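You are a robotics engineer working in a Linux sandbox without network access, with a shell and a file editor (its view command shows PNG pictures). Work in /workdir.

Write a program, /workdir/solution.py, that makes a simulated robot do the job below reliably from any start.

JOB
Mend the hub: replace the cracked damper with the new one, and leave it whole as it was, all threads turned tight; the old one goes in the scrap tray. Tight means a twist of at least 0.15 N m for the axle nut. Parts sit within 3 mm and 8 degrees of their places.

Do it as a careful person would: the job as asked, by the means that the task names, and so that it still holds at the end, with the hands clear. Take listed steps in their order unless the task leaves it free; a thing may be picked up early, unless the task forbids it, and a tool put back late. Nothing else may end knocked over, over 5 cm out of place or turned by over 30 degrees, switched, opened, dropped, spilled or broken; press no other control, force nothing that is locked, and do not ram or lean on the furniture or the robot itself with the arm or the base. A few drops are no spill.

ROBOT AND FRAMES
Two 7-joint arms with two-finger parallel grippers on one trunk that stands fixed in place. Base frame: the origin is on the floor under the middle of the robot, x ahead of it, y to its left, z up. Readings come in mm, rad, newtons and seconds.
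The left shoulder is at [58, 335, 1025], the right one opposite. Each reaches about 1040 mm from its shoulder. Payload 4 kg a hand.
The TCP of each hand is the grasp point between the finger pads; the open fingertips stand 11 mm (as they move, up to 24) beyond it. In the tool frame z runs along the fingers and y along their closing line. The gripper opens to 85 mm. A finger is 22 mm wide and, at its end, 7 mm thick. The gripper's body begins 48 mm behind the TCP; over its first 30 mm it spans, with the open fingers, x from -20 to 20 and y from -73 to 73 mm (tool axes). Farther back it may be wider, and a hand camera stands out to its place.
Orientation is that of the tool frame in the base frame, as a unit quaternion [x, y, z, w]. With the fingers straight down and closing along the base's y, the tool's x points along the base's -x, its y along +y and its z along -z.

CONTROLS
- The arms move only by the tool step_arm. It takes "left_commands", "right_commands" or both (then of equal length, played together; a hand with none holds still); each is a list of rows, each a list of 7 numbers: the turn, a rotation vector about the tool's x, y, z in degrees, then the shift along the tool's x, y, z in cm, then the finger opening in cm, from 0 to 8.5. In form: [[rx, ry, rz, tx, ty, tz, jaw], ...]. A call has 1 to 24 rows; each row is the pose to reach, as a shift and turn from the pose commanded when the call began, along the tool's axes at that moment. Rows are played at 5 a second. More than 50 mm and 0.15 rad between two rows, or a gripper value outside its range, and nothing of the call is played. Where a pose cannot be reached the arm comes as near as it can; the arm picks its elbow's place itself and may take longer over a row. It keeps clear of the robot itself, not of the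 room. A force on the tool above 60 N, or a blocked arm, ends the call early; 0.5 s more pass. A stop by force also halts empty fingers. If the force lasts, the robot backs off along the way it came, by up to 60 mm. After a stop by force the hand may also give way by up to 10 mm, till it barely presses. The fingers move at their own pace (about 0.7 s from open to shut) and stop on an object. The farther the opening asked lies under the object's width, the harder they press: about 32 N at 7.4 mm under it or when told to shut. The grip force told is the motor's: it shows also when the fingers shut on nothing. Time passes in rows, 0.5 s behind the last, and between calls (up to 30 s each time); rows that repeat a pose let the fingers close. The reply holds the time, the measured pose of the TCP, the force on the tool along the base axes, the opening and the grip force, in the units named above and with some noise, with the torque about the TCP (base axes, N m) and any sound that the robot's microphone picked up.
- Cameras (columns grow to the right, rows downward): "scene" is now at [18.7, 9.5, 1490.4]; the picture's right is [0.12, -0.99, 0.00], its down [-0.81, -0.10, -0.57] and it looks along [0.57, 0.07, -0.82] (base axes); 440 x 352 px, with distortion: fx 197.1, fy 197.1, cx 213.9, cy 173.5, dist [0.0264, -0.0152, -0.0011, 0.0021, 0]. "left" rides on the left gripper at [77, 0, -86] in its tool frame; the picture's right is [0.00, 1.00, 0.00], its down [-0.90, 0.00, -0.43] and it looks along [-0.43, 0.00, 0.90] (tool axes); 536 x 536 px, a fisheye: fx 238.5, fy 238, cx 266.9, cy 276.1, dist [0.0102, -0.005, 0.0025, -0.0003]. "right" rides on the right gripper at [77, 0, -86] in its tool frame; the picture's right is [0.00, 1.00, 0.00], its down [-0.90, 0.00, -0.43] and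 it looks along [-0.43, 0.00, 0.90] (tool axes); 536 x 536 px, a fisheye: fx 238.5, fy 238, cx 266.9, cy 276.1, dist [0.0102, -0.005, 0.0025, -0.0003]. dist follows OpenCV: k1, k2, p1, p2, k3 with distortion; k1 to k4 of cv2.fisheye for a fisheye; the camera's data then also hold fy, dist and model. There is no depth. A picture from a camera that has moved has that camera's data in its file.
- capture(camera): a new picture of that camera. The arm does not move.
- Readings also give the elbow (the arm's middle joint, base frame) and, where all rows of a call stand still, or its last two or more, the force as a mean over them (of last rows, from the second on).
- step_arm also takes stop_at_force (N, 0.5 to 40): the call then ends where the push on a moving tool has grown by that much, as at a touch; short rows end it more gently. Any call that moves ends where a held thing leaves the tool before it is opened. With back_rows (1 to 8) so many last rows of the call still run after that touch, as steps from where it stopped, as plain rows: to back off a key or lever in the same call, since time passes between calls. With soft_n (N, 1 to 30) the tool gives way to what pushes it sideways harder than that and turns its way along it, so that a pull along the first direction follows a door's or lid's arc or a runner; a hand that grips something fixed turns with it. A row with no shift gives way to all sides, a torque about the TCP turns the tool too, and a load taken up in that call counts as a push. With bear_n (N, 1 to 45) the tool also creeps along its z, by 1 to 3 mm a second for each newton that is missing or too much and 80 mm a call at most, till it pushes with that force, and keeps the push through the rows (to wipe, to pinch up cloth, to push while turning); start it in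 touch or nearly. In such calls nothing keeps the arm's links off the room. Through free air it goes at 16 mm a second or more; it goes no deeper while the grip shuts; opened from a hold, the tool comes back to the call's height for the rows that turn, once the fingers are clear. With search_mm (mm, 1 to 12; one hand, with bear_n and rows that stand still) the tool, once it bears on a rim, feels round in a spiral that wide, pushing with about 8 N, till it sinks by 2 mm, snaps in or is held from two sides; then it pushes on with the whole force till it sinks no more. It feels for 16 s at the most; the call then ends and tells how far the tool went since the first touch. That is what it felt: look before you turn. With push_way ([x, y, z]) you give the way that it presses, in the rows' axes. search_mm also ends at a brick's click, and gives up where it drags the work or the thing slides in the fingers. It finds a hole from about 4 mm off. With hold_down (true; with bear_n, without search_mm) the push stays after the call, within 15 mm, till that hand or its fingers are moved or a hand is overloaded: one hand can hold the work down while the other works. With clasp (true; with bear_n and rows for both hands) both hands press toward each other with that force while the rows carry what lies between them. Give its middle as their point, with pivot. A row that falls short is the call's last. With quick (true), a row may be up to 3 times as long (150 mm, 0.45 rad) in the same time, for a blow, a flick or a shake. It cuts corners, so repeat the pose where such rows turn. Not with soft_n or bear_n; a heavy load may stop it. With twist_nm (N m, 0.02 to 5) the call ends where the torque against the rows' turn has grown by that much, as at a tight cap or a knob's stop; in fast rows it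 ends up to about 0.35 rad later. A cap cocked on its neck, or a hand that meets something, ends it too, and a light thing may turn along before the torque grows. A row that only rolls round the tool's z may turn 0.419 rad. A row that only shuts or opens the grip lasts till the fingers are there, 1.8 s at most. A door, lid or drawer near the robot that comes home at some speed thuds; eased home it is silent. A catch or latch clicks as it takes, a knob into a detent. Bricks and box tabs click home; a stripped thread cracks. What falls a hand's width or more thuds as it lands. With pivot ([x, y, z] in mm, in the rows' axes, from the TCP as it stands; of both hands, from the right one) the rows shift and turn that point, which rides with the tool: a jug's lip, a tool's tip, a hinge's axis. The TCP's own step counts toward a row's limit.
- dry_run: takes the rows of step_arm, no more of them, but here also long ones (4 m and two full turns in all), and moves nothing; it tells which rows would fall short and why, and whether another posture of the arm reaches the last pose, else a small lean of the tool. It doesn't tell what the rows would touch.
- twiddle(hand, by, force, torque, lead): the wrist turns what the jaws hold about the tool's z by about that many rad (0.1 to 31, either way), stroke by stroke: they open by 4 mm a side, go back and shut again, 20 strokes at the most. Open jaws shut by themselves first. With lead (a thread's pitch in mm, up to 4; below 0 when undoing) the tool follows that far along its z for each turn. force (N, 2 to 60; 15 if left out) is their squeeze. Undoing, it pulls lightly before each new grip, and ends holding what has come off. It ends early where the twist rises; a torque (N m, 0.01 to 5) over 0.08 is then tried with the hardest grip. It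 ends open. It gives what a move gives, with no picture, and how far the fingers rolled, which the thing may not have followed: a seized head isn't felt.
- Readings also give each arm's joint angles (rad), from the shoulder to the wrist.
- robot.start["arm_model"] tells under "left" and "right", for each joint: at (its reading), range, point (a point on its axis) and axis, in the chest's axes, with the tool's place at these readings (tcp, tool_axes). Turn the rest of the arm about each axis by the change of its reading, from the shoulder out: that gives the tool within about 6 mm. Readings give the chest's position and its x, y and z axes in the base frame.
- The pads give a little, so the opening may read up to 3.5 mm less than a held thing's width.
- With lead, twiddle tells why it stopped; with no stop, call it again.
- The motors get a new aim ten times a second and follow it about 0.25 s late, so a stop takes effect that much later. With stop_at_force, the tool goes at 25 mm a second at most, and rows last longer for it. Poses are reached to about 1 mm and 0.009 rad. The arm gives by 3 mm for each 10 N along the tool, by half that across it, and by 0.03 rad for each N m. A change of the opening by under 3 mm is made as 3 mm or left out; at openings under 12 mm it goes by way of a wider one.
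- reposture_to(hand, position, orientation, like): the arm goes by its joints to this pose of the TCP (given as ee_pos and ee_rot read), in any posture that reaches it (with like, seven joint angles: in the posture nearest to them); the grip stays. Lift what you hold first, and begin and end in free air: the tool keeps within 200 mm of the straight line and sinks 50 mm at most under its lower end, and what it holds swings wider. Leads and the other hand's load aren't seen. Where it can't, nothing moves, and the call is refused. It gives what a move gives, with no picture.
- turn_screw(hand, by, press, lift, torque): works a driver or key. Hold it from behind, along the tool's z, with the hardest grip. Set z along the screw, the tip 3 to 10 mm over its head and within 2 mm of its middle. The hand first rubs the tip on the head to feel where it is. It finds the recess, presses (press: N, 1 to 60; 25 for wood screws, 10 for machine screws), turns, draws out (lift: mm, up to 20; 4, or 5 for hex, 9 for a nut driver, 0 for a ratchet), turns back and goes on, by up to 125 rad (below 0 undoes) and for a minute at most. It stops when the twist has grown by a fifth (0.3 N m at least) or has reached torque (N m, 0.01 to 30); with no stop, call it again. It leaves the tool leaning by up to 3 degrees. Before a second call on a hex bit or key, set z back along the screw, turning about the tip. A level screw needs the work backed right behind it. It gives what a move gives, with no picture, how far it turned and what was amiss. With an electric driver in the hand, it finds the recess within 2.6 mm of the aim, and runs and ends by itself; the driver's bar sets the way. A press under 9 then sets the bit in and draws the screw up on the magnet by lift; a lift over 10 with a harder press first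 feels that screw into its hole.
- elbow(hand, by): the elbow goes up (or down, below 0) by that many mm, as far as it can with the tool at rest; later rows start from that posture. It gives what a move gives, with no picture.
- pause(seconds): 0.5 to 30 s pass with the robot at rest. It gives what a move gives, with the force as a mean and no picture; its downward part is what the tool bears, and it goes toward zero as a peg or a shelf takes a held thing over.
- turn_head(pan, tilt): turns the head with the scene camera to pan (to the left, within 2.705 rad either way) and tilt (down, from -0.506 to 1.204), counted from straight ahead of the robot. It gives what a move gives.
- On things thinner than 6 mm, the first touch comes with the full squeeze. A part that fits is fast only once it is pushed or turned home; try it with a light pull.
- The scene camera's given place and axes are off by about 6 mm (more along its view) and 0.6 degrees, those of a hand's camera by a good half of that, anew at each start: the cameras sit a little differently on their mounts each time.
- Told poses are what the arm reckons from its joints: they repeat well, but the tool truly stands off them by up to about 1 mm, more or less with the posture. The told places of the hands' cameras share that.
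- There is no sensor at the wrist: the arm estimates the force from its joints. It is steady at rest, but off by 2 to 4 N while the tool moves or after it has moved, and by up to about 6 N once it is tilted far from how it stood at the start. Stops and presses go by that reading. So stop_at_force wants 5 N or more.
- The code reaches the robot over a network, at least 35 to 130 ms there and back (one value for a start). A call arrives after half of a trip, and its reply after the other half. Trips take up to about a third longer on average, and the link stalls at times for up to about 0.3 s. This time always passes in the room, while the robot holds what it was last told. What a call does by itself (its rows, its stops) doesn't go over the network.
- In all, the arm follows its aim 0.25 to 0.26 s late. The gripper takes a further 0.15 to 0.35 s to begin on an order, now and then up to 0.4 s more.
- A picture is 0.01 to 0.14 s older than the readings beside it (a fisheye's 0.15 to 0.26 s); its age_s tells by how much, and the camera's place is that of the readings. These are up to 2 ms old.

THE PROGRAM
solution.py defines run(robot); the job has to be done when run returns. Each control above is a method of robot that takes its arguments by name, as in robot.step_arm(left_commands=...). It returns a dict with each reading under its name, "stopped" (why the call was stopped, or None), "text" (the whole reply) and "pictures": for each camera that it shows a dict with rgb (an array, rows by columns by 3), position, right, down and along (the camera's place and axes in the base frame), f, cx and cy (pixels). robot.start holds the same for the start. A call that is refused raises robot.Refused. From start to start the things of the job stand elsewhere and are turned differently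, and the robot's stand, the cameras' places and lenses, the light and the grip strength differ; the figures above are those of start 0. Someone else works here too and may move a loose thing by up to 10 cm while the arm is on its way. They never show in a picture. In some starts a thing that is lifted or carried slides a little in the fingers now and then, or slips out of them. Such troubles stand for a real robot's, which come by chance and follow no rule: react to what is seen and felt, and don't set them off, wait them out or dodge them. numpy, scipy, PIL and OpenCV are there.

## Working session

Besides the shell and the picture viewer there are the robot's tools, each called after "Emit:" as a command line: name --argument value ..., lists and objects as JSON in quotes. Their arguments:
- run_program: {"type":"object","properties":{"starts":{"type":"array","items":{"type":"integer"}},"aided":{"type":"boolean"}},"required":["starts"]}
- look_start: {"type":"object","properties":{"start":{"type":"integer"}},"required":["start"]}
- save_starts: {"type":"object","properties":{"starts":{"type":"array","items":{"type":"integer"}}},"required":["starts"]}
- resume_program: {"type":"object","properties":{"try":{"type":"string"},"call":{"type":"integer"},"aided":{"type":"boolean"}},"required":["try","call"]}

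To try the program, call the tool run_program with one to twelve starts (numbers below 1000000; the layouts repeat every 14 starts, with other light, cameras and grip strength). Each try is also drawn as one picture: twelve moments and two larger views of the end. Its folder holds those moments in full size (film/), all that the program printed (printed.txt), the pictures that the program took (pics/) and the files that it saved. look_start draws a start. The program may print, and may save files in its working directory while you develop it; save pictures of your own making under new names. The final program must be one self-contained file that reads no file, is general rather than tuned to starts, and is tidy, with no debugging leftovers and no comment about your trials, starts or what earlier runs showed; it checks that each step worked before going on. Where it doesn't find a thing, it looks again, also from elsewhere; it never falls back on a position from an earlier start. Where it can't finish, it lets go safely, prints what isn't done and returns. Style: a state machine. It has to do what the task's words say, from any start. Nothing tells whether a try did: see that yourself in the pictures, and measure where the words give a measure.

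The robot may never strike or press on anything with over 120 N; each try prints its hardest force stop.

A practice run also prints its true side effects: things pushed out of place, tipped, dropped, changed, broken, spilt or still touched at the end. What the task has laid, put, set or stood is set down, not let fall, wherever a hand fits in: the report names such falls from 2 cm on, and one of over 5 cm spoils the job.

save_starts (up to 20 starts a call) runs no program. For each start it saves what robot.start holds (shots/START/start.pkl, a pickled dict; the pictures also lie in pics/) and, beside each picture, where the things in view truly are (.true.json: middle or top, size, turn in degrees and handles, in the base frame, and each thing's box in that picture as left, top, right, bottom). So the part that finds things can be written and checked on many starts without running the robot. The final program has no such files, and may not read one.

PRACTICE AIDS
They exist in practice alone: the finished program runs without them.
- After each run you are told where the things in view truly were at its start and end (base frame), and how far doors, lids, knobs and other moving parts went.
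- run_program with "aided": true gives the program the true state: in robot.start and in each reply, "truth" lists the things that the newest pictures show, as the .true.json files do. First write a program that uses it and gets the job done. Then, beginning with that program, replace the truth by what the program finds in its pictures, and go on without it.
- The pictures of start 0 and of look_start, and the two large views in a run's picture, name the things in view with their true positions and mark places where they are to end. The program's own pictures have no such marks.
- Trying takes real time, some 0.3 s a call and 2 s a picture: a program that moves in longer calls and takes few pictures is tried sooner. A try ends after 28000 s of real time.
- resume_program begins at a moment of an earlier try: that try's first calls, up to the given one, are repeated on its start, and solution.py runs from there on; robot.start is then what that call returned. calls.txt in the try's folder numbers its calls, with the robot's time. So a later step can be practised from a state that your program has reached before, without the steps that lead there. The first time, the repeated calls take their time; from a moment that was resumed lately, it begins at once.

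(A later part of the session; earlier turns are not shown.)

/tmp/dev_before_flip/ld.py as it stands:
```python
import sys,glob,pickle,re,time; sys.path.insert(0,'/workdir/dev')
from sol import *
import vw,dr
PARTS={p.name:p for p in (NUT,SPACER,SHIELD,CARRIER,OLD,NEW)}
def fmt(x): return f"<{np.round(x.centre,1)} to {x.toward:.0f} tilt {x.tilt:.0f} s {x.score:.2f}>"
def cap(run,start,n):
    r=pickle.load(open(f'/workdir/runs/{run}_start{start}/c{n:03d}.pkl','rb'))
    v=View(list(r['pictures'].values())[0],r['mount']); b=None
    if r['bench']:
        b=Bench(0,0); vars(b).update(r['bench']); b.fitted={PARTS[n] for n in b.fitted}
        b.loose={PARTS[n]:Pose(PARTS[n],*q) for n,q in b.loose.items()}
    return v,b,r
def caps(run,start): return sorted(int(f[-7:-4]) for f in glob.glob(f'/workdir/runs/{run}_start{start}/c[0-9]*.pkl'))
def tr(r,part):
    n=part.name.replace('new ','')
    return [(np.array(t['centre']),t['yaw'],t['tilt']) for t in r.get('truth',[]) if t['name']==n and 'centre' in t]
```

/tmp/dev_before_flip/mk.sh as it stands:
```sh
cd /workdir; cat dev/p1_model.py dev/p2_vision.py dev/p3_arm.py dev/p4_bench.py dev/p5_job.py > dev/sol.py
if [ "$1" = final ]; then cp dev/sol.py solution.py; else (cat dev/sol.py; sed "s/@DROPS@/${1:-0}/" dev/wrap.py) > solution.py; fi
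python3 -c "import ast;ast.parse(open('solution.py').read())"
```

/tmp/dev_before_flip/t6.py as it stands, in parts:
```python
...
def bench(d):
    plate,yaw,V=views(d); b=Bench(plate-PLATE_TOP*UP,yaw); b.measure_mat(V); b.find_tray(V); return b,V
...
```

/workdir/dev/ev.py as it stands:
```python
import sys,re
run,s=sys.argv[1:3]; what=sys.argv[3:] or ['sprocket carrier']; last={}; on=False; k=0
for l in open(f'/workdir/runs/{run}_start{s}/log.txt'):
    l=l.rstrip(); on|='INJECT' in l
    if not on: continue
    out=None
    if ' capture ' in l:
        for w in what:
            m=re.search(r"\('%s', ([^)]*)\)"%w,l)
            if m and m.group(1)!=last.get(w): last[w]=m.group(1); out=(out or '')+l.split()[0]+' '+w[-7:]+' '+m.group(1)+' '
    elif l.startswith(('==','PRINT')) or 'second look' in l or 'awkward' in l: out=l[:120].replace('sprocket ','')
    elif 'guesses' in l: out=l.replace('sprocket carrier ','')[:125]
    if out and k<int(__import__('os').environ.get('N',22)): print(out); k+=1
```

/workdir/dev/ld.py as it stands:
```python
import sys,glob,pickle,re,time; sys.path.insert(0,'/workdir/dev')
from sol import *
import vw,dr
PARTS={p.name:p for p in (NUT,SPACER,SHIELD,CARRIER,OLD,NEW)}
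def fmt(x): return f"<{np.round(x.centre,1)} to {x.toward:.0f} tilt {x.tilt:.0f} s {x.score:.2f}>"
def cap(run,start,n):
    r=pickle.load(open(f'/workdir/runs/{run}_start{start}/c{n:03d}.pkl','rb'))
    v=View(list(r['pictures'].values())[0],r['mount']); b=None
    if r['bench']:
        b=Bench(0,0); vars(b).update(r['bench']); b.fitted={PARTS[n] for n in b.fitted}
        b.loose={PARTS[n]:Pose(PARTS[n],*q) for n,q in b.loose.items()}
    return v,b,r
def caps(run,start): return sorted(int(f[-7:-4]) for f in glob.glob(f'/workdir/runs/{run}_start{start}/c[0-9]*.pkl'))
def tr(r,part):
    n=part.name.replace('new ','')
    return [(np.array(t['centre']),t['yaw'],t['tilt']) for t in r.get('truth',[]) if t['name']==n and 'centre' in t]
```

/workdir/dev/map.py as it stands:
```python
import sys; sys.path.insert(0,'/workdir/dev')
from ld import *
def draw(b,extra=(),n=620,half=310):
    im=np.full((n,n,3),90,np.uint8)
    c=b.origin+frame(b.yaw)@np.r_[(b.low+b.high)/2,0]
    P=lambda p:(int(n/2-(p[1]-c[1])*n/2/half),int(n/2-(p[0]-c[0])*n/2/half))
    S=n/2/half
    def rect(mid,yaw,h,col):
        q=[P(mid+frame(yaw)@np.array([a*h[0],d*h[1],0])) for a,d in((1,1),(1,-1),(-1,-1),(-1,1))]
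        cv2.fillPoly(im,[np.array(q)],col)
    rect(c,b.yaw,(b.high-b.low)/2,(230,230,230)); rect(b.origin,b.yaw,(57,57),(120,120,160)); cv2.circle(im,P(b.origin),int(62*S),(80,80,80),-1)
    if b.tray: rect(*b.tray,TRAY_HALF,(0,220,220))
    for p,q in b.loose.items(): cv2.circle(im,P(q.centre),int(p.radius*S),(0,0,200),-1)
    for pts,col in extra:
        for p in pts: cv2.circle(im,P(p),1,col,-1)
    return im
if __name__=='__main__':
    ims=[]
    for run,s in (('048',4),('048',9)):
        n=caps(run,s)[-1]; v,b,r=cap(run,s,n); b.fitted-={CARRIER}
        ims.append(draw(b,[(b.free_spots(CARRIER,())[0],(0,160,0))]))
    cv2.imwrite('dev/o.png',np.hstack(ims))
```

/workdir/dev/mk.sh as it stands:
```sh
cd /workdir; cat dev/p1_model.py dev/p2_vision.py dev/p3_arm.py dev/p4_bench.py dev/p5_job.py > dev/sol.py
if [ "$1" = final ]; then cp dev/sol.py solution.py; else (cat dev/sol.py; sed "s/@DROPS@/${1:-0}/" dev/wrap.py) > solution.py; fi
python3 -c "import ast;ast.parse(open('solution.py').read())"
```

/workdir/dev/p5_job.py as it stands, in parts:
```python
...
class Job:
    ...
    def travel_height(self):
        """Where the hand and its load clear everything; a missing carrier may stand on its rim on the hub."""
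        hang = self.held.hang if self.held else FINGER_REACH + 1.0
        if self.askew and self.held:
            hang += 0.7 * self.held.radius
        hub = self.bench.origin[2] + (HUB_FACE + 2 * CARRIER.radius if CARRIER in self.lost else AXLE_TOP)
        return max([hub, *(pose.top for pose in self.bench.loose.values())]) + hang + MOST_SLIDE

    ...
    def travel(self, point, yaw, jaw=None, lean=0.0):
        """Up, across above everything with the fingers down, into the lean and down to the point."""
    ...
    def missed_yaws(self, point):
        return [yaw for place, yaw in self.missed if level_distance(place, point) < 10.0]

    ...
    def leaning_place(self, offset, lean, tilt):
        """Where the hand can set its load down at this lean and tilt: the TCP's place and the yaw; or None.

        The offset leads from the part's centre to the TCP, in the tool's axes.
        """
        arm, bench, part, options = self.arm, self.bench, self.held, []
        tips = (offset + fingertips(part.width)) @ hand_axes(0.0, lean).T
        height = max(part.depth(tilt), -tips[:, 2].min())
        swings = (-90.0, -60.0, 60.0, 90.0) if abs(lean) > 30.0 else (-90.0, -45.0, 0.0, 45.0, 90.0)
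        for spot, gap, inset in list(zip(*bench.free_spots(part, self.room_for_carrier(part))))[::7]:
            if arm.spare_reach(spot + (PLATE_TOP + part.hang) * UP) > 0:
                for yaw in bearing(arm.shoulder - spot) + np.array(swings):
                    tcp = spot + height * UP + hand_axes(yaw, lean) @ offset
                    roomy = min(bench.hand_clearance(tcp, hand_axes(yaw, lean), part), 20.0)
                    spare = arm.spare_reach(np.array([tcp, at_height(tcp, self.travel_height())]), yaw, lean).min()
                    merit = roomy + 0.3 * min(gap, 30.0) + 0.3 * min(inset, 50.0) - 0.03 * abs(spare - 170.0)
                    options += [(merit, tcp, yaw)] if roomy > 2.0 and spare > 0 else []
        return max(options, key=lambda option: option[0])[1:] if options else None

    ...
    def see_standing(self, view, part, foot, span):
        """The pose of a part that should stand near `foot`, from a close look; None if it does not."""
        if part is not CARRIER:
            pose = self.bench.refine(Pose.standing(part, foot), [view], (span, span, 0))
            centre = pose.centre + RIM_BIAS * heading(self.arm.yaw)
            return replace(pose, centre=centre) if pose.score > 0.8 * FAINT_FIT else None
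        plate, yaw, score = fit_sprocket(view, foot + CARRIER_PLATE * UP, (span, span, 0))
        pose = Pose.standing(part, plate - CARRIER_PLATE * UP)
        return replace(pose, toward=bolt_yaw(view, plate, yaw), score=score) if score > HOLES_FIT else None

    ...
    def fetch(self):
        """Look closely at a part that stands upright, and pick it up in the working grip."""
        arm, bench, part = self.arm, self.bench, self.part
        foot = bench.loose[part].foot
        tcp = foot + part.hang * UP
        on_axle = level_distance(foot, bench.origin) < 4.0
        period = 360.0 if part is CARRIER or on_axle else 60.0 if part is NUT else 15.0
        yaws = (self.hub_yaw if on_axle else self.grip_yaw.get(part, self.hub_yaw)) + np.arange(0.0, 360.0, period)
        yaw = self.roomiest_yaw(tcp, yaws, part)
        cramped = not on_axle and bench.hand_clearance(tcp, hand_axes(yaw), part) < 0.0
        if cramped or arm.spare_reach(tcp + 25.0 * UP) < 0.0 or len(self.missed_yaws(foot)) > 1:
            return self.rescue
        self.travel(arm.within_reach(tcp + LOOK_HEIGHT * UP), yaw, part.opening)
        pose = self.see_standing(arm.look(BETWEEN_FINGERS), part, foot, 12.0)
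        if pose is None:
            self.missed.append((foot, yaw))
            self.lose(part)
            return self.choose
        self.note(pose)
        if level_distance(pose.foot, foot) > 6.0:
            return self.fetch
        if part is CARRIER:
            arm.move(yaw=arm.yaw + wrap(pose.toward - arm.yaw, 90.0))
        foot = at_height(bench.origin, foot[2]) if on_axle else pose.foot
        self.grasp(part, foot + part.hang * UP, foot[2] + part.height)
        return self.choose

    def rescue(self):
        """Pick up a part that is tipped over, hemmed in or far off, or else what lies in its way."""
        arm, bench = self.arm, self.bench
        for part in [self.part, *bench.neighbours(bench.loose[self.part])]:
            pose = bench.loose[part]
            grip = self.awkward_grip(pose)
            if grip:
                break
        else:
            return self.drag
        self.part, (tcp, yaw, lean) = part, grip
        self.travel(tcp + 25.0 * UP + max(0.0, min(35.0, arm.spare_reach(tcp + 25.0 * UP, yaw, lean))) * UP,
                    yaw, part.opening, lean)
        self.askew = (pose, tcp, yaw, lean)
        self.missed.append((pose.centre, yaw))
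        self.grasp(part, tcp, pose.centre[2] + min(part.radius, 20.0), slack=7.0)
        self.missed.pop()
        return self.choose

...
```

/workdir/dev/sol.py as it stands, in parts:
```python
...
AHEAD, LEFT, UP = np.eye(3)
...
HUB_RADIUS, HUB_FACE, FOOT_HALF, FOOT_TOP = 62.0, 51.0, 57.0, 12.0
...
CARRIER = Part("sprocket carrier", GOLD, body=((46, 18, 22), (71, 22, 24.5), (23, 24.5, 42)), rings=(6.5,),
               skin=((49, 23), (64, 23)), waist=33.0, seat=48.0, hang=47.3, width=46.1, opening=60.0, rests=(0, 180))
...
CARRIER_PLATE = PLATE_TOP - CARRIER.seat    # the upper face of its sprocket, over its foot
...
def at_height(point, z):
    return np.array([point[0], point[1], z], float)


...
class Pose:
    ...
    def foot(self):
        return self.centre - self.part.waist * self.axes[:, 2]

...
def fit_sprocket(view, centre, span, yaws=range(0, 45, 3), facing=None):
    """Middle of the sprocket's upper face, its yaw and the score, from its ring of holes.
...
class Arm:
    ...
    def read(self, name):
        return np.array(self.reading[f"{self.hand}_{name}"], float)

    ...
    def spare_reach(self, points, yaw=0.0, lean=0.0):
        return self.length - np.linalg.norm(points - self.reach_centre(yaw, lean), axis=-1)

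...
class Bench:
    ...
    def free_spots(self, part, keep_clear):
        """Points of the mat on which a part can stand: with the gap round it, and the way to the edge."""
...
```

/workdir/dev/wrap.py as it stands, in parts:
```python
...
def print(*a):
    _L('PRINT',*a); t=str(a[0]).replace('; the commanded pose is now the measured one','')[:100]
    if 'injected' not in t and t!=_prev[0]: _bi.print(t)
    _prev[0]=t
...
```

```bash
cd /workdir; cat > dev/t20.py <<'EOF'
import sys; sys.path.insert(0,'/workdir/dev')
from map import *
ims=[]
for s in (1,15,16):
    n=caps('055',s)[-1]; v,b,r=cap('055',s,n)
    if s!=16: b.loose.pop(CARRIER,None)
    pts,gap,ins=b.free_spots(CARRIER,())
    print(s,n,[p.name for p in b.fitted],{p.name:np.round(q.centre) .tolist() for p,q in b.loose.items()},len(pts),b.origin,b.tray)
    if len(pts): print(pts.min(0),pts.max(0))
    ims.append(draw(b,[(pts,(0,160,0))],n=420))
    print([ (t['name'],t['centre'],t['yaw'],t['tilt']) for t in r.get('truth',[]) if 'centre' in t and any(k in t['name'] for k in ('damper','axle','shield','carrier','tray'))])
cv2.imwrite('dev/o.png',np.hstack(ims))
EOF
python3 dev/t20.py; sed -n 540,556p runs/055_start1/log.txt | cut -c1-200; sed -n 558,567p runs/055_start16/log.txt | cut -c1-220
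```

```text
1 358 ['new damper'] {'axle nut': [421.0, 13.0, 747.0], 'axle spacer': [551.0, 77.0, 749.0], 'dust shield': [623.0, 136.0, 743.0], 'cracked damper': [505.0, -2.0, 758.0]} 186 [661.95123856  23.0417219  739.60040629] (array([512.83978271, -17.79895782, 739.60040629]), np.float64(66.19590759277344))
[ 582.26825096 -186.17033376  739.60040629] [ 702.54054331 -101.23164981  739.60040629]
[('damper', [630.0, 23.0, 790.0], -51.0, 0), ('sprocket carrier', [662.0, 23.0, 809.0], -45.0, 0), ('dust shield', [624.0, 136.0, 745.0], 56.0, 0), ('axle spacer', [551.0, 78.0, 749.0], -60.0, 0), ('axle nut', [422.0, 12.0, 747.0], -55.0, 0), ('cracked damper', [505.0, -3.0, 758.0], 65.0, 90), ('scrap tray', [511.0, -18.0, 753.0], 65.0, 0)]
15 204 ['cracked damper'] {'new damper': [558.0, 144.0, 751.0], 'axle spacer': [553.0, 77.0, 748.0], 'dust shield': [625.0, 135.0, 742.0]} 182 [662.48538803  22.05377839 738.80027395] (array([485.60415649, -74.18114471, 738.80027395]), np.float64(60.80441665649414))
[ 585.132256   -185.91483906  738.80027395] [ 701.77438635 -104.68794853  738.80027395]
[('damper', [696.0, 23.0, 790.0], -45.0, 0), ('damper', [663.0, 56.0, 790.0], -45.0, 0), ('damper', [558.0, 145.0, 752.0], -80.0, 0), ('damper', [663.0, -10.0, 790.0], -46.0, 0), ('sprocket carrier', [572.0, 59.0, 787.0], 38.0, 41), ('dust shield', [626.0, 136.0, 745.0], -154.0, 0), ('axle nut', [634.0, -101.0, 751.0], -44.0, 106), ('cracked damper', [629.0, 23.0, 790.0], -45.0, 0), ('scrap tray', [484.0, -70.0, 753.0], 60.0, 0)]
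16 425 ['new damper', 'sprocket carrier'] {'axle nut': [636.0, -86.0, 748.0], 'axle spacer': [569.0, -82.0, 750.0], 'cracked damper': [519.0, 55.0, 756.0]} 38 [663.52491058  94.58495928 740.49962551] (array([519.04437256,  56.36526489, 740.49962551]), np.float64(131.79967498779297))
[540.13052813 187.5985373  740.49962551] [582.63083492 226.4273733  740.49962551]
[('damper', [629.0, 94.0, 790.0], 167.0, 0), ('sprocket carrier', [662.0, 94.0, 809.0], -45.0, 0), ('dust shield', [496.0, 75.0, 749.0], 150.0, 0), ('axle spacer', [567.0, -82.0, 749.0], -45.0, 0), ('axle nut', [635.0, -86.0, 747.0], 150.0, 0), ('cracked damper', [522.0, 52.0, 756.0], 85.0, 0), ('scrap tray', [519.0, 53.0, 753.0], 132.0, 0)]
   . awkward_grip (<sprocket carrier [661.5  24.  817.1] to -90 tilt 0 s 0.34>) -> ([661.5  28.5 833.7], -90.00, -15.00) 1.4s
359 step_arm left 951.6 [661.6, 26.6, 933.1] F [1.8, 0.2, 0.4] Tz -0.01 w 60.4 0.0 j [-0.3, 0.53, 0.26, 1.58, -0.93] el [397.0, 195.0, 1238.0] []
360 step_arm left 954.3 [661.9, 28.4, 915.2] F [1.9, -0.3, 0.6] Tz -0.04 w 60.4 0.1 j [-0.14, 0.61, 0.12, 1.51, -2.08] el [390.0, 186.0, 1243.0] []
361 step_arm left 955.9 [662.2, 28.6, 915.7] F [1.8, -0.1, -0.3] Tz -0.08 w 60.4 0.0 j [-0.3, 0.86, -0.0, 1.26, -1.98] el [389.0, 255.0, 1276.0] []
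362 step_arm left 957.1 [661.1, 28.5, 893.7] F [2.2, 0.3, 0.9] Tz -0.01 w 60.4 0.1 j [-0.29, 0.91, -0.0, 1.2, -1.97] el [393.0, 254.0, 1271.0] []
363 step_arm left 958.2 [660.9, 28.3, 865.8] F [1.4, 0.7, -1.5] Tz 0.02 w 60.4 0.0 j [-0.29, 0.95, -0.0, 1.13, -1.96] el [399.0, 253.0, 1263.0] []
364 step_arm left 961.7 [661.3, 28.5, 838.8] F [1.6, 0.4, 0.7] Tz 0.09 w 60.4 0.3 j [-0.28, 0.97, -0.01, 1.08, -1.95] el [405.0, 252.0, 1252.0] ['stopped in row 14 (left hand): the force on the tool c
365 step_arm left 963.2 [661.4, 28.6, 838.6] F [2.0, 0.4, 0.9] Tz 0.03 w 60.4 0.9 j [-0.28, 0.97, -0.01, 1.08, -1.95] el [405.0, 251.0, 1252.0] ['stopped in row 4 (left hand): the force on the tool ch
   . feel_down (833.65) -> 838.60 0.0s
366 step_arm left 964.8 [661.6, 28.7, 841.2] F [0.5, 1.4, 3.7] Tz 0.0 w 46.0 30.2 j [-0.28, 0.97, -0.01, 1.08, -1.95] el [405.0, 252.0, 1253.0] []
367 step_arm left 966.4 [661.4, 28.7, 856.3] F [1.5, 0.6, -7.4] Tz -0.12 w 46.0 29.7 j [-0.27, 0.96, -0.01, 1.12, -1.95] el [400.0, 251.0, 1259.0] []
   . lift (sprocket carrier) -> None 0.0s
== stand_up sprocket carrier 367
   . leaning_place ([  0.    0.  -17.1], -15.00, 0.00) -> None 0.0s
   . leaning_place ([  0.    0.  -17.1], -10.00, 5.00) -> None 0.0s
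   . leaning_place ([  0.    0.  -17.1], -5.00, 10.00) -> None 0.0s
   . leaning_place ([  0.    0.  -17.1], 0.00, 15.00) -> None 0.0s
   . awkward_grip (<dust shield [495.3  78.2 748. ] to 180 tilt 0 s 0.42>) -> ([494.5  78.6 770.5], 510.00, 15.00) 1.4s
363 step_arm left 936.2 [494.7, 79.0, 916.5] F [-0.5, -0.9, 0.0] Tz -0.05 w 56.4 0.1 j [-0.13, 1.5, 0.08, 1.07, -0.06] el [270.0, 237.0, 1377.0] []
364 step_arm left 937.8 [494.8, 78.5, 916.6] F [-0.4, -0.8, -0.8] Tz -0.1 w 56.4 0.1 j [-0.13, 1.8, 0.1, 0.65, -0.09] el [221.0, 262.0, 1407.0] []
365 step_arm left 939.5 [494.4, 79.0, 830.4] F [-0.6, 0.1, 0.1] Tz -0.03 w 56.4 0.1 j [-0.09, 1.9, 0.14, 0.4, -0.13] el [269.0, 233.0, 1377.0] []
366 step_arm left 940.7 [494.3, 78.5, 796.6] F [-0.3, -0.7, 0.3] Tz -0.06 w 56.4 0.0 j [-0.07, 1.93, 0.15, 0.31, -0.14] el [288.0, 218.0, 1360.0] []
367 step_arm left 943.2 [494.9, 78.4, 781.0] F [-1.0, -0.6, -0.7] Tz -0.14 w 56.4 0.1 j [-0.07, 1.94, 0.15, 0.26, -0.13] el [299.0, 214.0, 1351.0] ['stopped in row 10 (left hand): the force on the tool changed by as much
368 step_arm left 944.4 [495.1, 78.2, 781.0] F [-0.1, -0.8, -0.7] Tz 0.02 w 56.4 0.6 j [-0.07, 1.94, 0.15, 0.26, -0.13] el [299.0, 215.0, 1352.0] ['stopped in row 3 (left hand): the force on the tool changed by as much a
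   . feel_down (770.48) -> 781.00 0.0s
PRINT rescue: the fingers came down on something at the dust shield
== recover dust shield 368
```

View /workdir/dev/o.png

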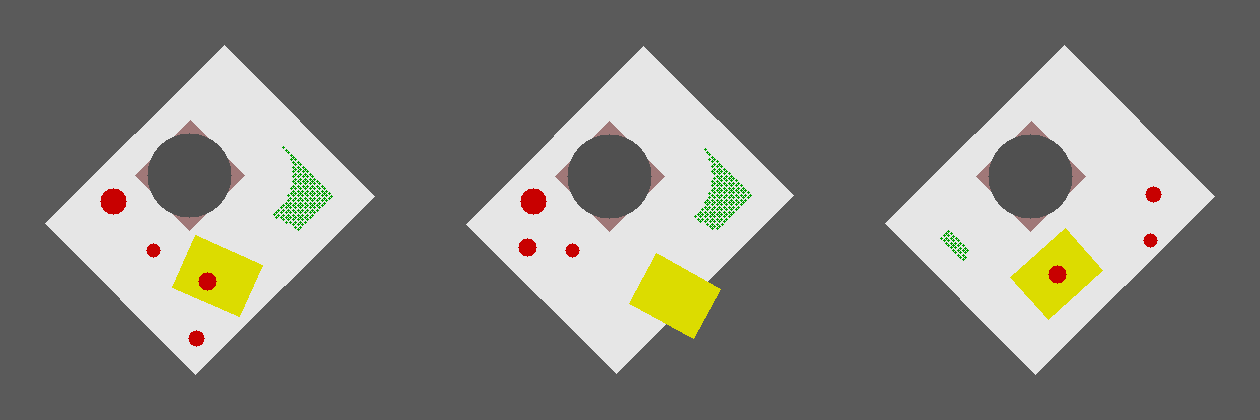

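```bash
cd /workdir; sed -n 486,497p runs/055_start1/log.txt | cut -c1-230; cat dev/p2_vision.py | sed -n 95,200p
```

```text
325 step_arm left 866.7 [661.6, 23.5, 974.3] F [-0.1, -0.2, -0.2] Tz -0.03 w 85.1 0.0 j [-0.68, 0.36, 0.61, 1.75, 1.89] el [409.0, 202.0, 1222.0] []
326 capture [('damper', [630.0, 23.0, 790.0], -51.0, 0), ('sprocket carrier', [662.0, 23.0, 809.0], -45.0, 0), ('dust shield', [624.0, 136.0, 745.0], 56.0, 0), ('axle spacer', [551.0, 78.0, 749.0], -60.0, 0), ('axle nut', [422.0, 
   . second look <sprocket carrier [661.5  23.5 817.1] to -90 tilt 0 s 0.35>
   . note (<sprocket carrier [661.5  23.5 817.1] to -90 tilt 0 s 0.35>) -> None 0.0s
== fetch sprocket carrier 326
327 step_arm left 871.0 [661.3, 22.9, 915.2] F [0.0, 0.1, 0.1] Tz -0.03 w 60.4 0.0 j [-0.52, 0.57, 0.45, 1.56, 0.17] el [409.0, 209.0, 1226.0] []
328 step_arm left 872.2 [661.4, 23.5, 881.3] F [0.5, -0.2, 0.4] Tz 0.09 w 60.4 0.0 j [-0.51, 0.65, 0.45, 1.47, 0.16] el [414.0, 213.0, 1220.0] []
329 capture [('damper', [630.0, 23.0, 790.0], -51.0, 0), ('sprocket carrier', [662.0, 23.0, 809.0], -45.0, 0), ('dust shield', [624.0, 136.0, 745.0], 56.0, 0), ('axle spacer', [551.0, 78.0, 749.0], -60.0, 0), ('axle nut', [422.0, 
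   . fit_sprocket  -> ([661.5  23.3 808.6], -0.30, 0.42) 0.0s
   . see_standing (V, sprocket carrier, [661.5  23.5 784.1], 12.00) -> None 0.0s
== survey sprocket carrier 329
330 step_arm left 873.9 [660.9, 23.6, 974.5] F [1.4, 0.7, -0.1] Tz 0.04 w 60.4 0.1 j [-0.53, 0.36, 0.47, 1.74, 0.22] el [404.0, 196.0, 1227.0] []
def hub_candidates(views):
    """Places where the pictures show a golden disc with a red cap, the best first."""
    step = 5
    xs, ys = np.arange(100, 950, step), np.arange(-1000, 1000, step)
    plane = grid(xs, ys, [BENCH_GUESS + PLATE_TOP]).reshape(len(xs), len(ys), 3)
    reach = np.hypot(*np.meshgrid(*[np.arange(-20, 21) * step] * 2))

    def mean_over(image, inner, outer):
        mask = ((reach >= inner) & (reach < outer)).astype(np.float32)
        return cv2.filter2D(image.astype(np.float32), -1, mask / mask.sum())

    total = 0.0
    for view in views:
        _, red, yellow = np.moveaxis(view.colours(plane), -1, 0)
        gold = np.clip((yellow - 0.15) / 0.15, 0, 1) * np.clip((0.8 - yellow) / 0.2, 0, 1) * (red < 0.35)
        _, red, yellow = np.moveaxis(view.colours(plane + 25 * UP), -1, 0)
        cap = mean_over(np.clip((red - yellow - 0.15) / 0.25, 0, 1), 0, 25)
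        disc = mean_over(gold, 35, 68) - mean_over(gold, 80, 100)
        total = total + np.maximum(disc, 0) * (0.3 + np.minimum(4 * cap, 1))
    total = cv2.GaussianBlur(total / len(views), (0, 0), 1)
    found = []
    for _ in range(2):
        i, j = np.unravel_index(total.argmax(), total.shape)
        if total[i, j] > 0.2:
            found.append(plane[i, j])
        cv2.circle(total, (int(j), int(i)), 16, 0, -1)
    return found


def hole_centres(centre, yaw):
    return centre + HOLE_RING * heading(HOLE_ANGLES + yaw)


def fit_sprocket(view, centre, span, yaws=range(0, 45, 3), facing=None):
    """Middle of the sprocket's upper face, its yaw and the score, from its ring of holes.

    With `facing`, only the half of the holes on that side counts."""
    def attempt(middle, yaw, reach, steps):
        holes = hole_centres(middle, yaw)
        if facing is not None:
            holes = holes[np.argsort((holes - middle) @ heading(facing))[4:]]
        rims = [circle(hole, HOLE_RADIUS, 16) for hole in holes]
        points, tangents = (np.vstack(e) for e in zip(*rims))
        shift, score = best_shift(lambda s: view.edge_score(points, tangents, s), reach, steps=steps)
        return score, yaw, middle + shift

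    _, yaw, centre = max((attempt(centre, y, span, (2.0,)) for y in yaws), key=lambda a: a[0])
    for turns, reach, step in ((np.arange(-2, 2.1, 1), 2.0, 0.7), (np.arange(-0.6, 0.7, 0.3), 0.6, 0.2)):
        reach = reach * (np.array(span) > 0)
        score, yaw, centre = max((attempt(centre, yaw + t, reach, (step,)) for t in turns), key=lambda a: a[0])
    return centre, yaw, score


def bolt_yaw(view, centre, yaw):
    """The holes repeat each 45 degrees; choose the yaw that has the grey bolts on its diagonals."""
    def yellowness(y):
        heads = centre + 4 * UP + POCKET_RING * heading(y + 45.0 + 90.0 * np.arange(4))
        return np.sort([np.median(view.colours(circle(h, 2.5, 8)[0])[:, 2]) for h in heads])[:3].mean()
    return min((yaw, yaw + 45.0), key=yellowness)


def pin_yaw(view, centre, yaw):
    """The same for an upturned carrier, whose pins stand out from its plain flange."""
    def sharpness(y):
        pins = centre + 10 * UP + POCKET_RING * heading(y + 45.0 + 90.0 * np.arange(4))
        return np.mean([view.sharpness(circle(pin, PIN_RADIUS, 12)[0]) for pin in pins])
    return max((yaw, yaw + 45.0), key=sharpness)


def sight_holes(view, centre, yaw):
    """Pixels of those of the fitted carrier's holes that show clearly: (view, index, pixel)."""
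    stack = ((23, 0, 28), (13, 28, 60))
    sightings = []
    for index, hole in enumerate(hole_centres(centre, yaw)):
        points, tangents = circle(hole, HOLE_RADIUS, 32)
        if hidden(points, view.eye, stack, centre).mean() < 0.1:
            shift, score = best_shift(lambda s: view.edge_score(points, tangents, s), (2, 2, 0), steps=(0.5, 0.1))
            if score > 0.3:
                sightings.append((view, index, view.project(hole + shift)))
    return sightings


def calibrate(sightings, centre, yaw, height_doubt):
    """Solve for the camera's mount and the sprocket's pose together."""
    views = {view for view, _, _ in sightings}

    def misfit(x):
        for view in views:
            view.remount(x[:6])
        holes = hole_centres(x[6:9], x[9])
        errors = [(view.project(holes[i]) - pixel) / 0.4 for view, i, pixel in sightings]
        return np.concatenate(errors + [x[:3] / 6.0, x[3:6] / 0.006, [(x[8] - centre[2]) / height_doubt]])

    x = least_squares(misfit, np.r_[np.zeros(6), centre, yaw], loss="soft_l1", x_scale="jac").x
    return x[:6], x[6:9], x[9], 0.4 * float(np.median(np.abs(misfit(x))))


def rectangle(centre, yaw, half):
    """Points along the sides of a level rectangle, leaving out its round corners."""
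    share = np.linspace(-0.8, 0.8, 12)
    ends = grid([-half[0], half[0]], share * half[1])
    sides = grid(share * half[0], [-half[1], half[1]])
    tangents = np.repeat(heading(np.array([yaw + 90.0, yaw])), len(ends), axis=0)
    return centre + np.vstack([ends, sides]) @ frame(yaw).T, tangents
```

```bash
cd /workdir; python3 - <<'EOF'
p='dev/p5_job.py'; s=open(p).read()
def rep(a,b):
    global s
    assert s.count(a)==1,(a,s.count(a)); s=s.replace(a,b)
rep("""                    spare = arm.spare_reach(np.array([tcp, at_height(tcp, self.travel_height())]), yaw, lean).min()
""","""                    spare = arm.spare_reach(np.array([tcp, tcp + 35.0 * UP]), yaw, lean).min()
""")
rep("""        plate, yaw, score = fit_sprocket(view, foot + CARRIER_PLATE * UP, (span, span, 0))
""","""        perched = foot[2] > self.bench.origin[2] + FOOT_TOP
        plate, yaw, score = fit_sprocket(view, foot + CARRIER_PLATE * UP, (span, span, 6.0 * perched))
""")
rep("""        foot = at_height(bench.origin, foot[2]) if on_axle else pose.foot
""","""        foot = at_height(bench.origin, pose.foot[2]) if on_axle else pose.foot
""")
rep("""        self.travel(tcp + 25.0 * UP + max(0.0, min(35.0, arm.spare_reach(tcp + 25.0 * UP, yaw, lean))) * UP,
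                    yaw, part.opening, lean)
""","""        # After each miss the jaws come down narrower, to slip between the part and what hems it in.
        opening = max(part.opening - 4.0 * len(self.missed_yaws(pose.centre)), part.width + 8.0)
        over = 25.0 + np.clip(arm.spare_reach(tcp + 25.0 * UP, yaw, lean), 0.0, 35.0)
        self.travel(tcp + over * UP, yaw, opening, lean)
""")
open(p,'w').write(s)
EOF
sh dev/mk.sh 1; python3 dev/tidy.py; grep -n "def travel" -A14 dev/p5_job.py | sed -n 18,40p
```

```text
long [] trailing []
unused []
undefined set() lines 1773
60-        """Up, across above everything with the fingers down, into the lean and down to the point."""
61-        arm = self.arm
62-        if arm.spare_reach(point, yaw, lean) < -0.5:
63-            raise Trouble("that place is out of reach")
64-        self.rise()
65-        if arm.lean:
66-            arm.move(arm.within_reach(arm.aim), lean=0.0, step=15.0)
67-        over = at_height(point, max(point[2], self.travel_height()))
68-        arm.move(arm.within_reach(over), yaw, 0.0, jaw, step=25.0 if self.held else 35.0)
69-        if lean:
70-            arm.move(arm.within_reach(over, yaw, lean), lean=lean, step=15.0)
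71-        if np.linalg.norm(arm.aim - point) > 1.0:
72-            arm.move(point, step=20.0)
73-
```

Emit:
run_program --starts '[1,15,16,17,18,20,21,23]' --aided true

```text
start 1: the program ran to its end; ended at 1013 s after 316 calls; force stops 0; side effects: none; picture: runs/056_start1/film.png
truly, at the start (base frame, mm): damper middle [558.0, 145.0, 752.0], turned -80.0 degrees; sprocket carrier middle [663.0, 23.0, 809.0], turned -45.0 degrees; dust shield middle [663.0, 23.0, 835.0], turned -45.0 degrees; axle nut middle [663.0, 23.0, 866.0], turned -45.0 degrees; scrap tray top [513.0, -18.0, 744.0], turned 65.0 degrees; scrap tray middle [513.0, -18.0, 753.0], turned 65.0 degrees
truly, at the end (base frame, mm): sprocket carrier middle [663.0, 24.0, 809.0], turned -46.0 degrees; dust shield middle [663.0, 23.0, 835.0], turned 112.0 degrees; axle spacer middle [662.0, 23.0, 850.0], turned -46.0 degrees; axle nut middle [663.0, 23.0, 866.0], turned -73.0 degrees; cracked damper middle [512.0, -7.0, 756.0], turned -154.0 degrees; scrap tray top [510.0, -19.0, 744.0], turned 66.0 degrees
inject dust shield 107 h 90
inject cracked damper 67 h 68
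inject cracked damper 163 h 48
inject sprocket carrier 0 h 151
The hub is mended.
calls 316 real 572 surveys 5 rescues 1 drags 0 flips 0

start 15: the program ran to its end; ended at 1342 s after 536 calls; force stops 0; side effects: rh nut on the floor; picture: runs/056_start15/film.png
truly, at the start (base frame, mm): damper middle [558.0, 145.0, 752.0], turned -80.0 degrees; sprocket carrier middle [663.0, 23.0, 809.0], turned -45.0 degrees; dust shield middle [663.0, 23.0, 835.0], turned -45.0 degrees; axle nut middle [663.0, 23.0, 866.0], turned -45.0 degrees; scrap tray top [513.0, -18.0, 744.0], turned 65.0 degrees; scrap tray middle [513.0, -18.0, 753.0], turned 65.0 degrees
truly, at the end (base frame, mm): damper middle [558.0, 145.0, 752.0], turned -80.0 degrees; sprocket carrier middle [663.0, 23.0, 809.0], turned -44.0 degrees; dust shield middle [663.0, 23.0, 836.0], turned -43.0 degrees; axle spacer middle [663.0, 23.0, 850.0], turned -43.0 degrees; scrap tray top [513.0, -18.0, 744.0], turned 65.0 degrees
inject axle nut 23 h 151
drag: the fingers do not get down to the axle nut
survey: not found: axle nut
drag: that place is out of reach
survey: not found: axle nut
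Not done: the new damper is not fitted; the axle nut is not fitted; the nut is not tightened; the cr
calls 536 real 849 surveys 4 rescues 2 drags 2 flips 0

start 16: the program ran to its end; ended at 739 s after 259 calls; force stops 0; side effects: rh carrier on the floor; picture: runs/056_start16/film.png
truly, at the start (base frame, mm): damper middle [600.0, -24.0, 752.0], turned 86.0 degrees; sprocket carrier middle [663.0, 94.0, 809.0], turned -45.0 degrees; dust shield middle [663.0, 94.0, 835.0], turned -45.0 degrees; axle spacer middle [663.0, 94.0, 850.0], turned -45.0 degrees; axle nut middle [663.0, 94.0, 866.0], turned -45.0 degrees; scrap tray top [516.0, 58.0, 744.0], turned 133.0 degrees; scrap tray middle [516.0, 58.0, 753.0], turned 133.0 degrees
truly, at the end (base frame, mm): damper middle [696.0, 94.0, 790.0], turned -45.0 degrees; damper middle [663.0, 127.0, 790.0], turned -45.0 degrees; damper middle [600.0, -24.0, 752.0], turned 86.0 degrees; damper middle [662.0, 61.0, 790.0], turned -45.0 degrees; sprocket carrier middle [220.0, 435.0, 21.0], turned -83.0 degrees; dust shield middle [673.0, -36.0, 745.0], turned -72.0 degrees; axle spacer middle [565.0, -82.0, 749.0], turned -45.0 degrees; axle nut middle [634.0, -87.0, 747.0], turned 149.0 degrees; cracked damper middle [630.0, 94.0, 790.0], turned -45.0 degrees; scrap tray top [516.0, 58.0, 744.0], turned 133.0 degrees
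inject dust shield 16 h 151
inject sprocket carrier 35 h 151
survey: not found: sprocket carrier
Not done: the new damper is not fitted; the sprocket carrier is not fitted; the dust shield is not f
calls 259 real 489 surveys 3 rescues 0 drags 0 flips 0

start 17: the program ran to its end; ended at 1401 s after 606 calls; force stops 0; side effects: rh spacer on the floor; picture: runs/056_start17/film.png
truly, at the start (base frame, mm): damper middle [689.0, 7.0, 752.0], turned -107.0 degrees; sprocket carrier middle [663.0, 165.0, 809.0], turned -45.0 degrees; dust shield middle [663.0, 165.0, 835.0], turned -45.0 degrees; axle spacer middle [663.0, 165.0, 850.0], turned -45.0 degrees; axle nut middle [663.0, 165.0, 866.0], turned -45.0 degrees; scrap tray top [533.0, 93.0, 744.0], turned -5.0 degrees; scrap tray middle [533.0, 93.0, 753.0], turned -5.0 degrees
truly, at the end (base frame, mm): damper middle [696.0, 165.0, 790.0], turned -45.0 degrees; damper middle [663.0, 198.0, 790.0], turned -45.0 degrees; damper middle [689.0, 7.0, 752.0], turned -107.0 degrees; damper middle [630.0, -59.0, 754.0], turned 114.0 degrees; sprocket carrier middle [551.0, 245.0, 761.0], turned -32.0 degrees; dust shield middle [423.0, 155.0, 745.0], turned -30.0 degrees; axle nut middle [619.0, 1.0, 747.0], turned 164.0 degrees; cracked damper middle [630.0, 165.0, 790.0], turned -45.0 degrees; scrap tray top [533.0, 93.0, 744.0], turned -5.0 degrees
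inject axle spacer 32 h 151
inject sprocket carrier 106 h 151
fetch: the fingers came down on something at the axle spacer
rescue: the jaws did not shut on the axle spacer
drag: the fingers do not get down to the axle spacer
fetch: the fingers came down on something at the axle spacer
rescue: the jaws did not shut on the axle spacer
drag: the fingers do not get down to the axle spacer
fetch: the fingers came down on something at the axle spacer
rescue: the fingers came down on something at the axle spacer
Not done: the new damper is not fitted; the sprocket carrier is not fitted; the dust shield is not f
calls 606 real 804 surveys 12 rescues 8 drags 3 flips 0

start 18: the program ran to its end; ended at 742 s after 284 calls; force stops 0; side effects: rh shield on the floor; picture: runs/056_start18/film.png
truly, at the start (base frame, mm): damper middle [500.0, -110.0, 752.0], turned -64.0 degrees; sprocket carrier middle [592.0, -47.0, 809.0], turned -45.0 degrees; dust shield middle [592.0, -47.0, 835.0], turned -45.0 degrees; axle spacer middle [592.0, -47.0, 850.0], turned -45.0 degrees; axle nut middle [592.0, -47.0, 866.0], turned -45.0 degrees; scrap tray top [455.0, -5.0, 744.0], turned 45.0 degrees; scrap tray middle [455.0, -5.0, 753.0], turned 45.0 degrees; leaflet middle [740.0, 85.0, 873.0], turned -46.0 degrees
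truly, at the end (base frame, mm): damper middle [500.0, -110.0, 752.0], turned -64.0 degrees; sprocket carrier middle [592.0, -47.0, 809.0], turned -45.0 degrees; dust shield middle [-528.0, -2161.0, 20.0], turned -164.0 degrees; axle spacer middle [657.0, -156.0, 749.0], turned -120.0 degrees; axle nut middle [538.0, 67.0, 747.0], turned 0.0 degrees; scrap tray top [455.0, -5.0, 744.0], turned 45.0 degrees
inject dust shield 17 h 151
survey: not found: dust shield
Not done: the new damper is not fitted; the dust shield is not fitted; the axle spacer is not fitted
calls 284 real 446 surveys 2 rescues 0 drags 0 flips 0

start 20: the program ran to its end; ended at 1113 s after 357 calls; force stops 0; side effects: none; picture: runs/056_start20/film.png
truly, at the start (base frame, mm): damper middle [518.0, -68.0, 752.0], turned -170.0 degrees; sprocket carrier middle [663.0, -48.0, 809.0], turned -45.0 degrees; dust shield middle [663.0, -48.0, 835.0], turned -45.0 degrees; axle spacer middle [663.0, -48.0, 850.0], turned -45.0 degrees; axle nut middle [663.0, -48.0, 866.0], turned -45.0 degrees; scrap tray top [579.0, 50.0, 744.0], turned -171.0 degrees; scrap tray middle [579.0, 50.0, 753.0], turned -171.0 degrees
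truly, at the end (base frame, mm): damper middle [630.0, -48.0, 790.0], turned 146.0 degrees; sprocket carrier middle [662.0, -47.0, 809.0], turned -46.0 degrees; dust shield middle [663.0, -48.0, 835.0], turned -77.0 degrees; axle spacer middle [663.0, -48.0, 850.0], turned 26.0 degrees; axle nut middle [663.0, -48.0, 866.0], turned 47.0 degrees; cracked damper middle [582.0, 44.0, 756.0], turned 59.0 degrees; scrap tray top [579.0, 50.0, 744.0], turned -171.0 degrees
undo_nut: stopped in row 5 (right hand): the held thing left the tool
inject dust shield 112 h 90
rescue: the jaws did not shut on the dust shield
inject cracked damper 123 h 48
inject sprocket carrier 159 h 68
inject axle spacer 124 h 62
The hub is mended.
calls 357 real 626 surveys 7 rescues 2 drags 0 flips 0

start 21: the program ran to its end; ended at 1028 s after 334 calls; force stops 0; side effects: none; picture: runs/056_start21/film.png
truly, at the start (base frame, mm): damper middle [576.0, -25.0, 752.0], turned -105.0 degrees; sprocket carrier middle [698.0, -83.0, 809.0], turned -45.0 degrees; dust shield middle [698.0, -83.0, 835.0], turned -45.0 degrees; axle nut middle [698.0, -83.0, 866.0], turned -45.0 degrees; scrap tray top [615.0, -217.0, 744.0], turned -4.0 degrees; scrap tray middle [615.0, -217.0, 753.0], turned -4.0 degrees
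truly, at the end (base frame, mm): damper middle [665.0, -83.0, 790.0], turned 113.0 degrees; sprocket carrier middle [698.0, -82.0, 809.0], turned -45.0 degrees; dust shield middle [698.0, -83.0, 835.0], turned 4.0 degrees; axle spacer middle [698.0, -83.0, 850.0], turned -46.0 degrees; axle nut middle [698.0, -83.0, 866.0], turned -73.0 degrees; cracked damper middle [619.0, -216.0, 756.0], turned 143.0 degrees; scrap tray top [617.0, -217.0, 744.0], turned -4.0 degrees
inject axle spacer 135 h 48
inject cracked damper 72 h 68
inject new damper 105 h 48
inject sprocket carrier 184 h 48
The hub is mended.
calls 334 real 591 surveys 5 rescues 1 drags 0 flips 0

start 23: the program ran to its end; ended at 956 s after 301 calls; force stops 0; side effects: none; picture: runs/056_start23/film.png
truly, at the start (base frame, mm): damper middle [571.0, -177.0, 752.0], turned -154.0 degrees; sprocket carrier middle [627.0, -12.0, 809.0], turned -45.0 degrees; dust shield middle [627.0, -12.0, 835.0], turned -45.0 degrees; axle spacer middle [627.0, -12.0, 850.0], turned -45.0 degrees; axle nut middle [627.0, -12.0, 866.0], turned -45.0 degrees; scrap tray top [486.0, -82.0, 744.0], turned -9.0 degrees; scrap tray middle [486.0, -82.0, 753.0], turned -9.0 degrees
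truly, at the end (base frame, mm): damper middle [594.0, -12.0, 790.0], turned 161.0 degrees; damper middle [627.0, -45.0, 790.0], turned -45.0 degrees; sprocket carrier middle [627.0, -12.0, 809.0], turned -45.0 degrees; dust shield middle [628.0, -12.0, 835.0], turned -41.0 degrees; axle spacer middle [627.0, -12.0, 850.0], turned -46.0 degrees; axle nut middle [627.0, -12.0, 866.0], turned 44.0 degrees; cracked damper middle [488.0, -81.0, 756.0], turned 36.0 degrees; scrap tray top [486.0, -81.0, 744.0], turned -9.0 degrees
inject dust shield 143 h 48
inject new damper 109 h 48
inject dust shield 54 h 151
inject axle nut 101 h 90
The hub is mended.
calls 301 real 552 surveys 4 rescues 0 drags 0 flips 0
```

```bash
cd /workdir; N=45 python3 dev/ev.py 056 15 'axle nut' | cut -c1-170; echo; N=40 python3 dev/ev.py 056 17 'axle spacer' | cut -c1-170
```

```text
PRINT park: the held thing left the tool (injected)
== recover axle nut 31
== survey axle nut 33
39 xle nut [-44.0, 697.0, 11.0], -95.0, 106 
   . guesses  -> (<axle nut [670.6  87.5 761.4] to 55 tilt 162 s 0.23>, <axle nut [477.6 133.8 750.2] to 306 tilt 106 s 0.18>
   . second look <axle nut [668.6  81.5 768.9] to -93 tilt 72 s 0.29>
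== rescue axle nut 45
   . awkward_grip (<axle nut [668.6  81.5 768.9] to -93 tilt 72 s 0.29>) -> None 0.2s
== drag axle nut 45
PRINT drag: the fingers do not get down to the axle nut
== recover axle nut 49
== survey axle nut 51
   . guesses  -> (<axle nut [594.3  37.  822.7] to 66 tilt 106 s 0.24>, <axle nut [668.9  92.1 762.2] to 83 tilt 106 s 0.22>,
   . second look <axle nut [587.8  27.5 817.2] to 90 tilt 117 s 0.17>
   . second look <axle nut [666.4 100.1 822.7] to 88 tilt 106 s 0.15>
   . second look <axle nut [557.7 143.5 770.4] to 0 tilt 0 s 0.20>
   . guesses  -> (<axle nut [519.9  43.3 750.2] to 65 tilt 106 s 0.26>, <axle nut [560.8 140.3 764.4] to 72 tilt 167 s 0.21>,
   . second look <axle nut [513.9  45.3 750.2] to 72 tilt 106 s 0.22>
   . second look <axle nut [557.3 143.8 770.4] to 0 tilt 0 s 0.20>
   . second look <axle nut [593.8   3.  822.7] to 11 tilt 106 s 0.19>
   . guesses  -> (<axle nut [331.  107.  750.2] to 277 tilt 106 s 0.22>, <axle nut [643.3  75.5 822.7] to -9 tilt 106 s 0.21>
   . second look <axle nut [338.5 116.5 750.2] to -3 tilt 106 s 0.06>
   . second look <axle nut [639.8  83.  811.7] to 0 tilt 180 s 0.15>
   . second look <axle nut [520.4  41.5 754.9] to 66 tilt 96 s 0.21>
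   . guesses  -> (<axle nut [731.3  23.  842.4] to 41 tilt 45 s 0.32>, <axle nut [556.2 128.8 772.4] to 86 tilt 126 s 0.25>, 
   . second look <axle nut [728.3  17.  822.7] to 157 tilt 106 s 0.10>
   . second look <axle nut [556.2 128.8 772.4] to 0 tilt 0 s 0.00>
   . second look <axle nut [486.9 149.3 750.2] to 326 tilt 106 s 0.08>
   . guesses  -> (<axle nut [631.3  24.5 831.9] to 164 tilt 122 s 0.29>, <axle nut [594.3  54.  822.7] to 140 tilt 106 s 0.24
   . second look <axle nut [635.3  17.  839.4] to 42 tilt 60 s 0.11>
   . second look <axle nut [598.3  46.5 820.7] to 80 tilt 63 s 0.17>
   . second look <axle nut [591.7  21.4 762.2] to 180 tilt 106 s 0.23>
   . guesses  -> (<axle nut [598.8  -5.  822.7] to 326 tilt 106 s 0.26>, <axle nut [418.7  77.8 750.2] to 274 tilt 106 s 0.25
   . second look <axle nut [590.8   2.  815.7] to 19 tilt 70 s 0.20>
   . second look <axle nut [415.7  87.8 750.2] to 137 tilt 106 s 0.09>
   . second look <axle nut [344.4 110.2 750.2] to 260 tilt 106 s 0.05>
   . guesses  -> (<axle nut [594.2  31.8 756.9] to 173 tilt 113 s 0.26>, <axle nut [608.8  45.  822.7] to 71 tilt 106 s 0.25>
   . second look <axle nut [589.2  39.8 822.7] to 66 tilt 106 s 0.16>
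   . second look <axle nut [603.8  42.5 822.7] to 240 tilt 106 s 0.16>
   . second look <axle nut [640.3  87.5 816.9] to 0 tilt 180 s 0.13>
PRINT survey: not found: axle nut
== recover axle nut 219
== survey axle nut 220
   . guesses  -> (<axle nut [534.7  32.1 750.2] to 69 tilt 106 s 0.26>, <axle nut [598.3  34.  832.9] to 74 tilt 110 s 0.20>,
   . second look <axle nut [530.7  38.1 750.2] to 40 tilt 106 s 0.19>

PRINT park: the held thing left the tool (injected)
== recover axle spacer 47
== survey axle spacer 49
51  spacer [1258.0, -316.0, 12.0], -41.0, 90 
53  spacer [1353.0, -399.0, 12.0], 139.0, 90 
   . guesses  -> (<axle spacer [634.2 102.8 823.9] to 120 tilt 90 s 0.22>, <axle spacer [635.2 167.8 826.7] to 0 tilt 0 s 0.2
   . second look <axle spacer [642.7  98.3 823.9] to 63 tilt 90 s 0.17>
   . second look <axle spacer [635.2 163.3 826.7] to 0 tilt 0 s 0.15>
   . second look <axle spacer [436.6 238.2 751.4] to 103 tilt 90 s 0.16>
   . guesses  -> (<axle spacer [635.2 344.7 751.4] to 40 tilt 90 s 0.28>, <axle spacer [660.7 321.5 751.4] to 17 tilt 90 s 0.
   . second look <axle spacer [642.7 341.7 751.4] to 66 tilt 90 s 0.25>
   . second look <axle spacer [660.7 329.5 751.4] to 80 tilt 90 s 0.24>
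   . second look <axle spacer [626.8 359.8 751.4] to 43 tilt 90 s 0.24>
   . guesses  -> (<axle spacer [611.9 371.  751.4] to 5 tilt 90 s 0.28>, <axle spacer [635.8 344.4 751.4] to 20 tilt 90 s 0.2
   . second look <axle spacer [618.9 365.  751.4] to 57 tilt 90 s 0.24>
   . second look <axle spacer [641.8 347.9 751.4] to 49 tilt 90 s 0.26>
== take_off dust shield 115
== park dust shield 120
== take_off carrier 129
== park carrier 141
PRINT park: the held thing left the tool (injected)
== recover carrier 143
== survey carrier 146
   . guesses  -> (<[552.7 244.4 772.9] to 0 tilt 0 s 0.39>, <[558.3 220.1 748.9] to 0 tilt 180 s 0.24>, <[575.7 248.3 748.9] 
   . second look <carrier [553.2 244.9 772.9] to 0 tilt 0 s 0.40>
== rescue axle spacer 158
   . awkward_grip (<axle spacer [641.8 347.9 751.4] to 49 tilt 90 s 0.26>) -> None 0.5s
== drag axle spacer 158
== survey axle spacer 162
   . guesses  -> (<axle spacer [624.7  18.7 751.4] to 61 tilt 90 s 0.48>, <axle spacer [673.7 182.3 829.9] to 135 tilt 42 s 0
   . second look <axle spacer [621.7   7.7 757.4] to 75 tilt 111 s 0.12>
   . second look <axle spacer [672.7 190.8 824.9] to -145 tilt 61 s 0.15>
   . second look <axle spacer [659.7 206.3 816.9] to 90 tilt 21 s 0.17>
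   . guesses  -> (<axle spacer [664.7 165.3 800.2] to 0 tilt 0 s 0.28>, <axle spacer [728.4 162.7 761.2] to 0 tilt 0 s 0.28>,
   . second look <axle spacer [666.2 165.8 802.4] to 14 tilt 90 s 0.26>
   . second look <axle spacer [728.4 162.7 761.2] to 0 tilt 0 s 0.00>
   . second look <axle spacer [685.7 179.8 800.2] to 0 tilt 0 s 0.16>
   . guesses  -> (<axle spacer [664.7 166.8 800.2] to 0 tilt 0 s 0.27>, <axle spacer [369.3 160.6 751.4] to -3 tilt 90 s 0.25
   . second look <axle spacer [664.7 167.3 800.2] to 0 tilt 0 s 0.26>
== fetch axle spacer 223
```

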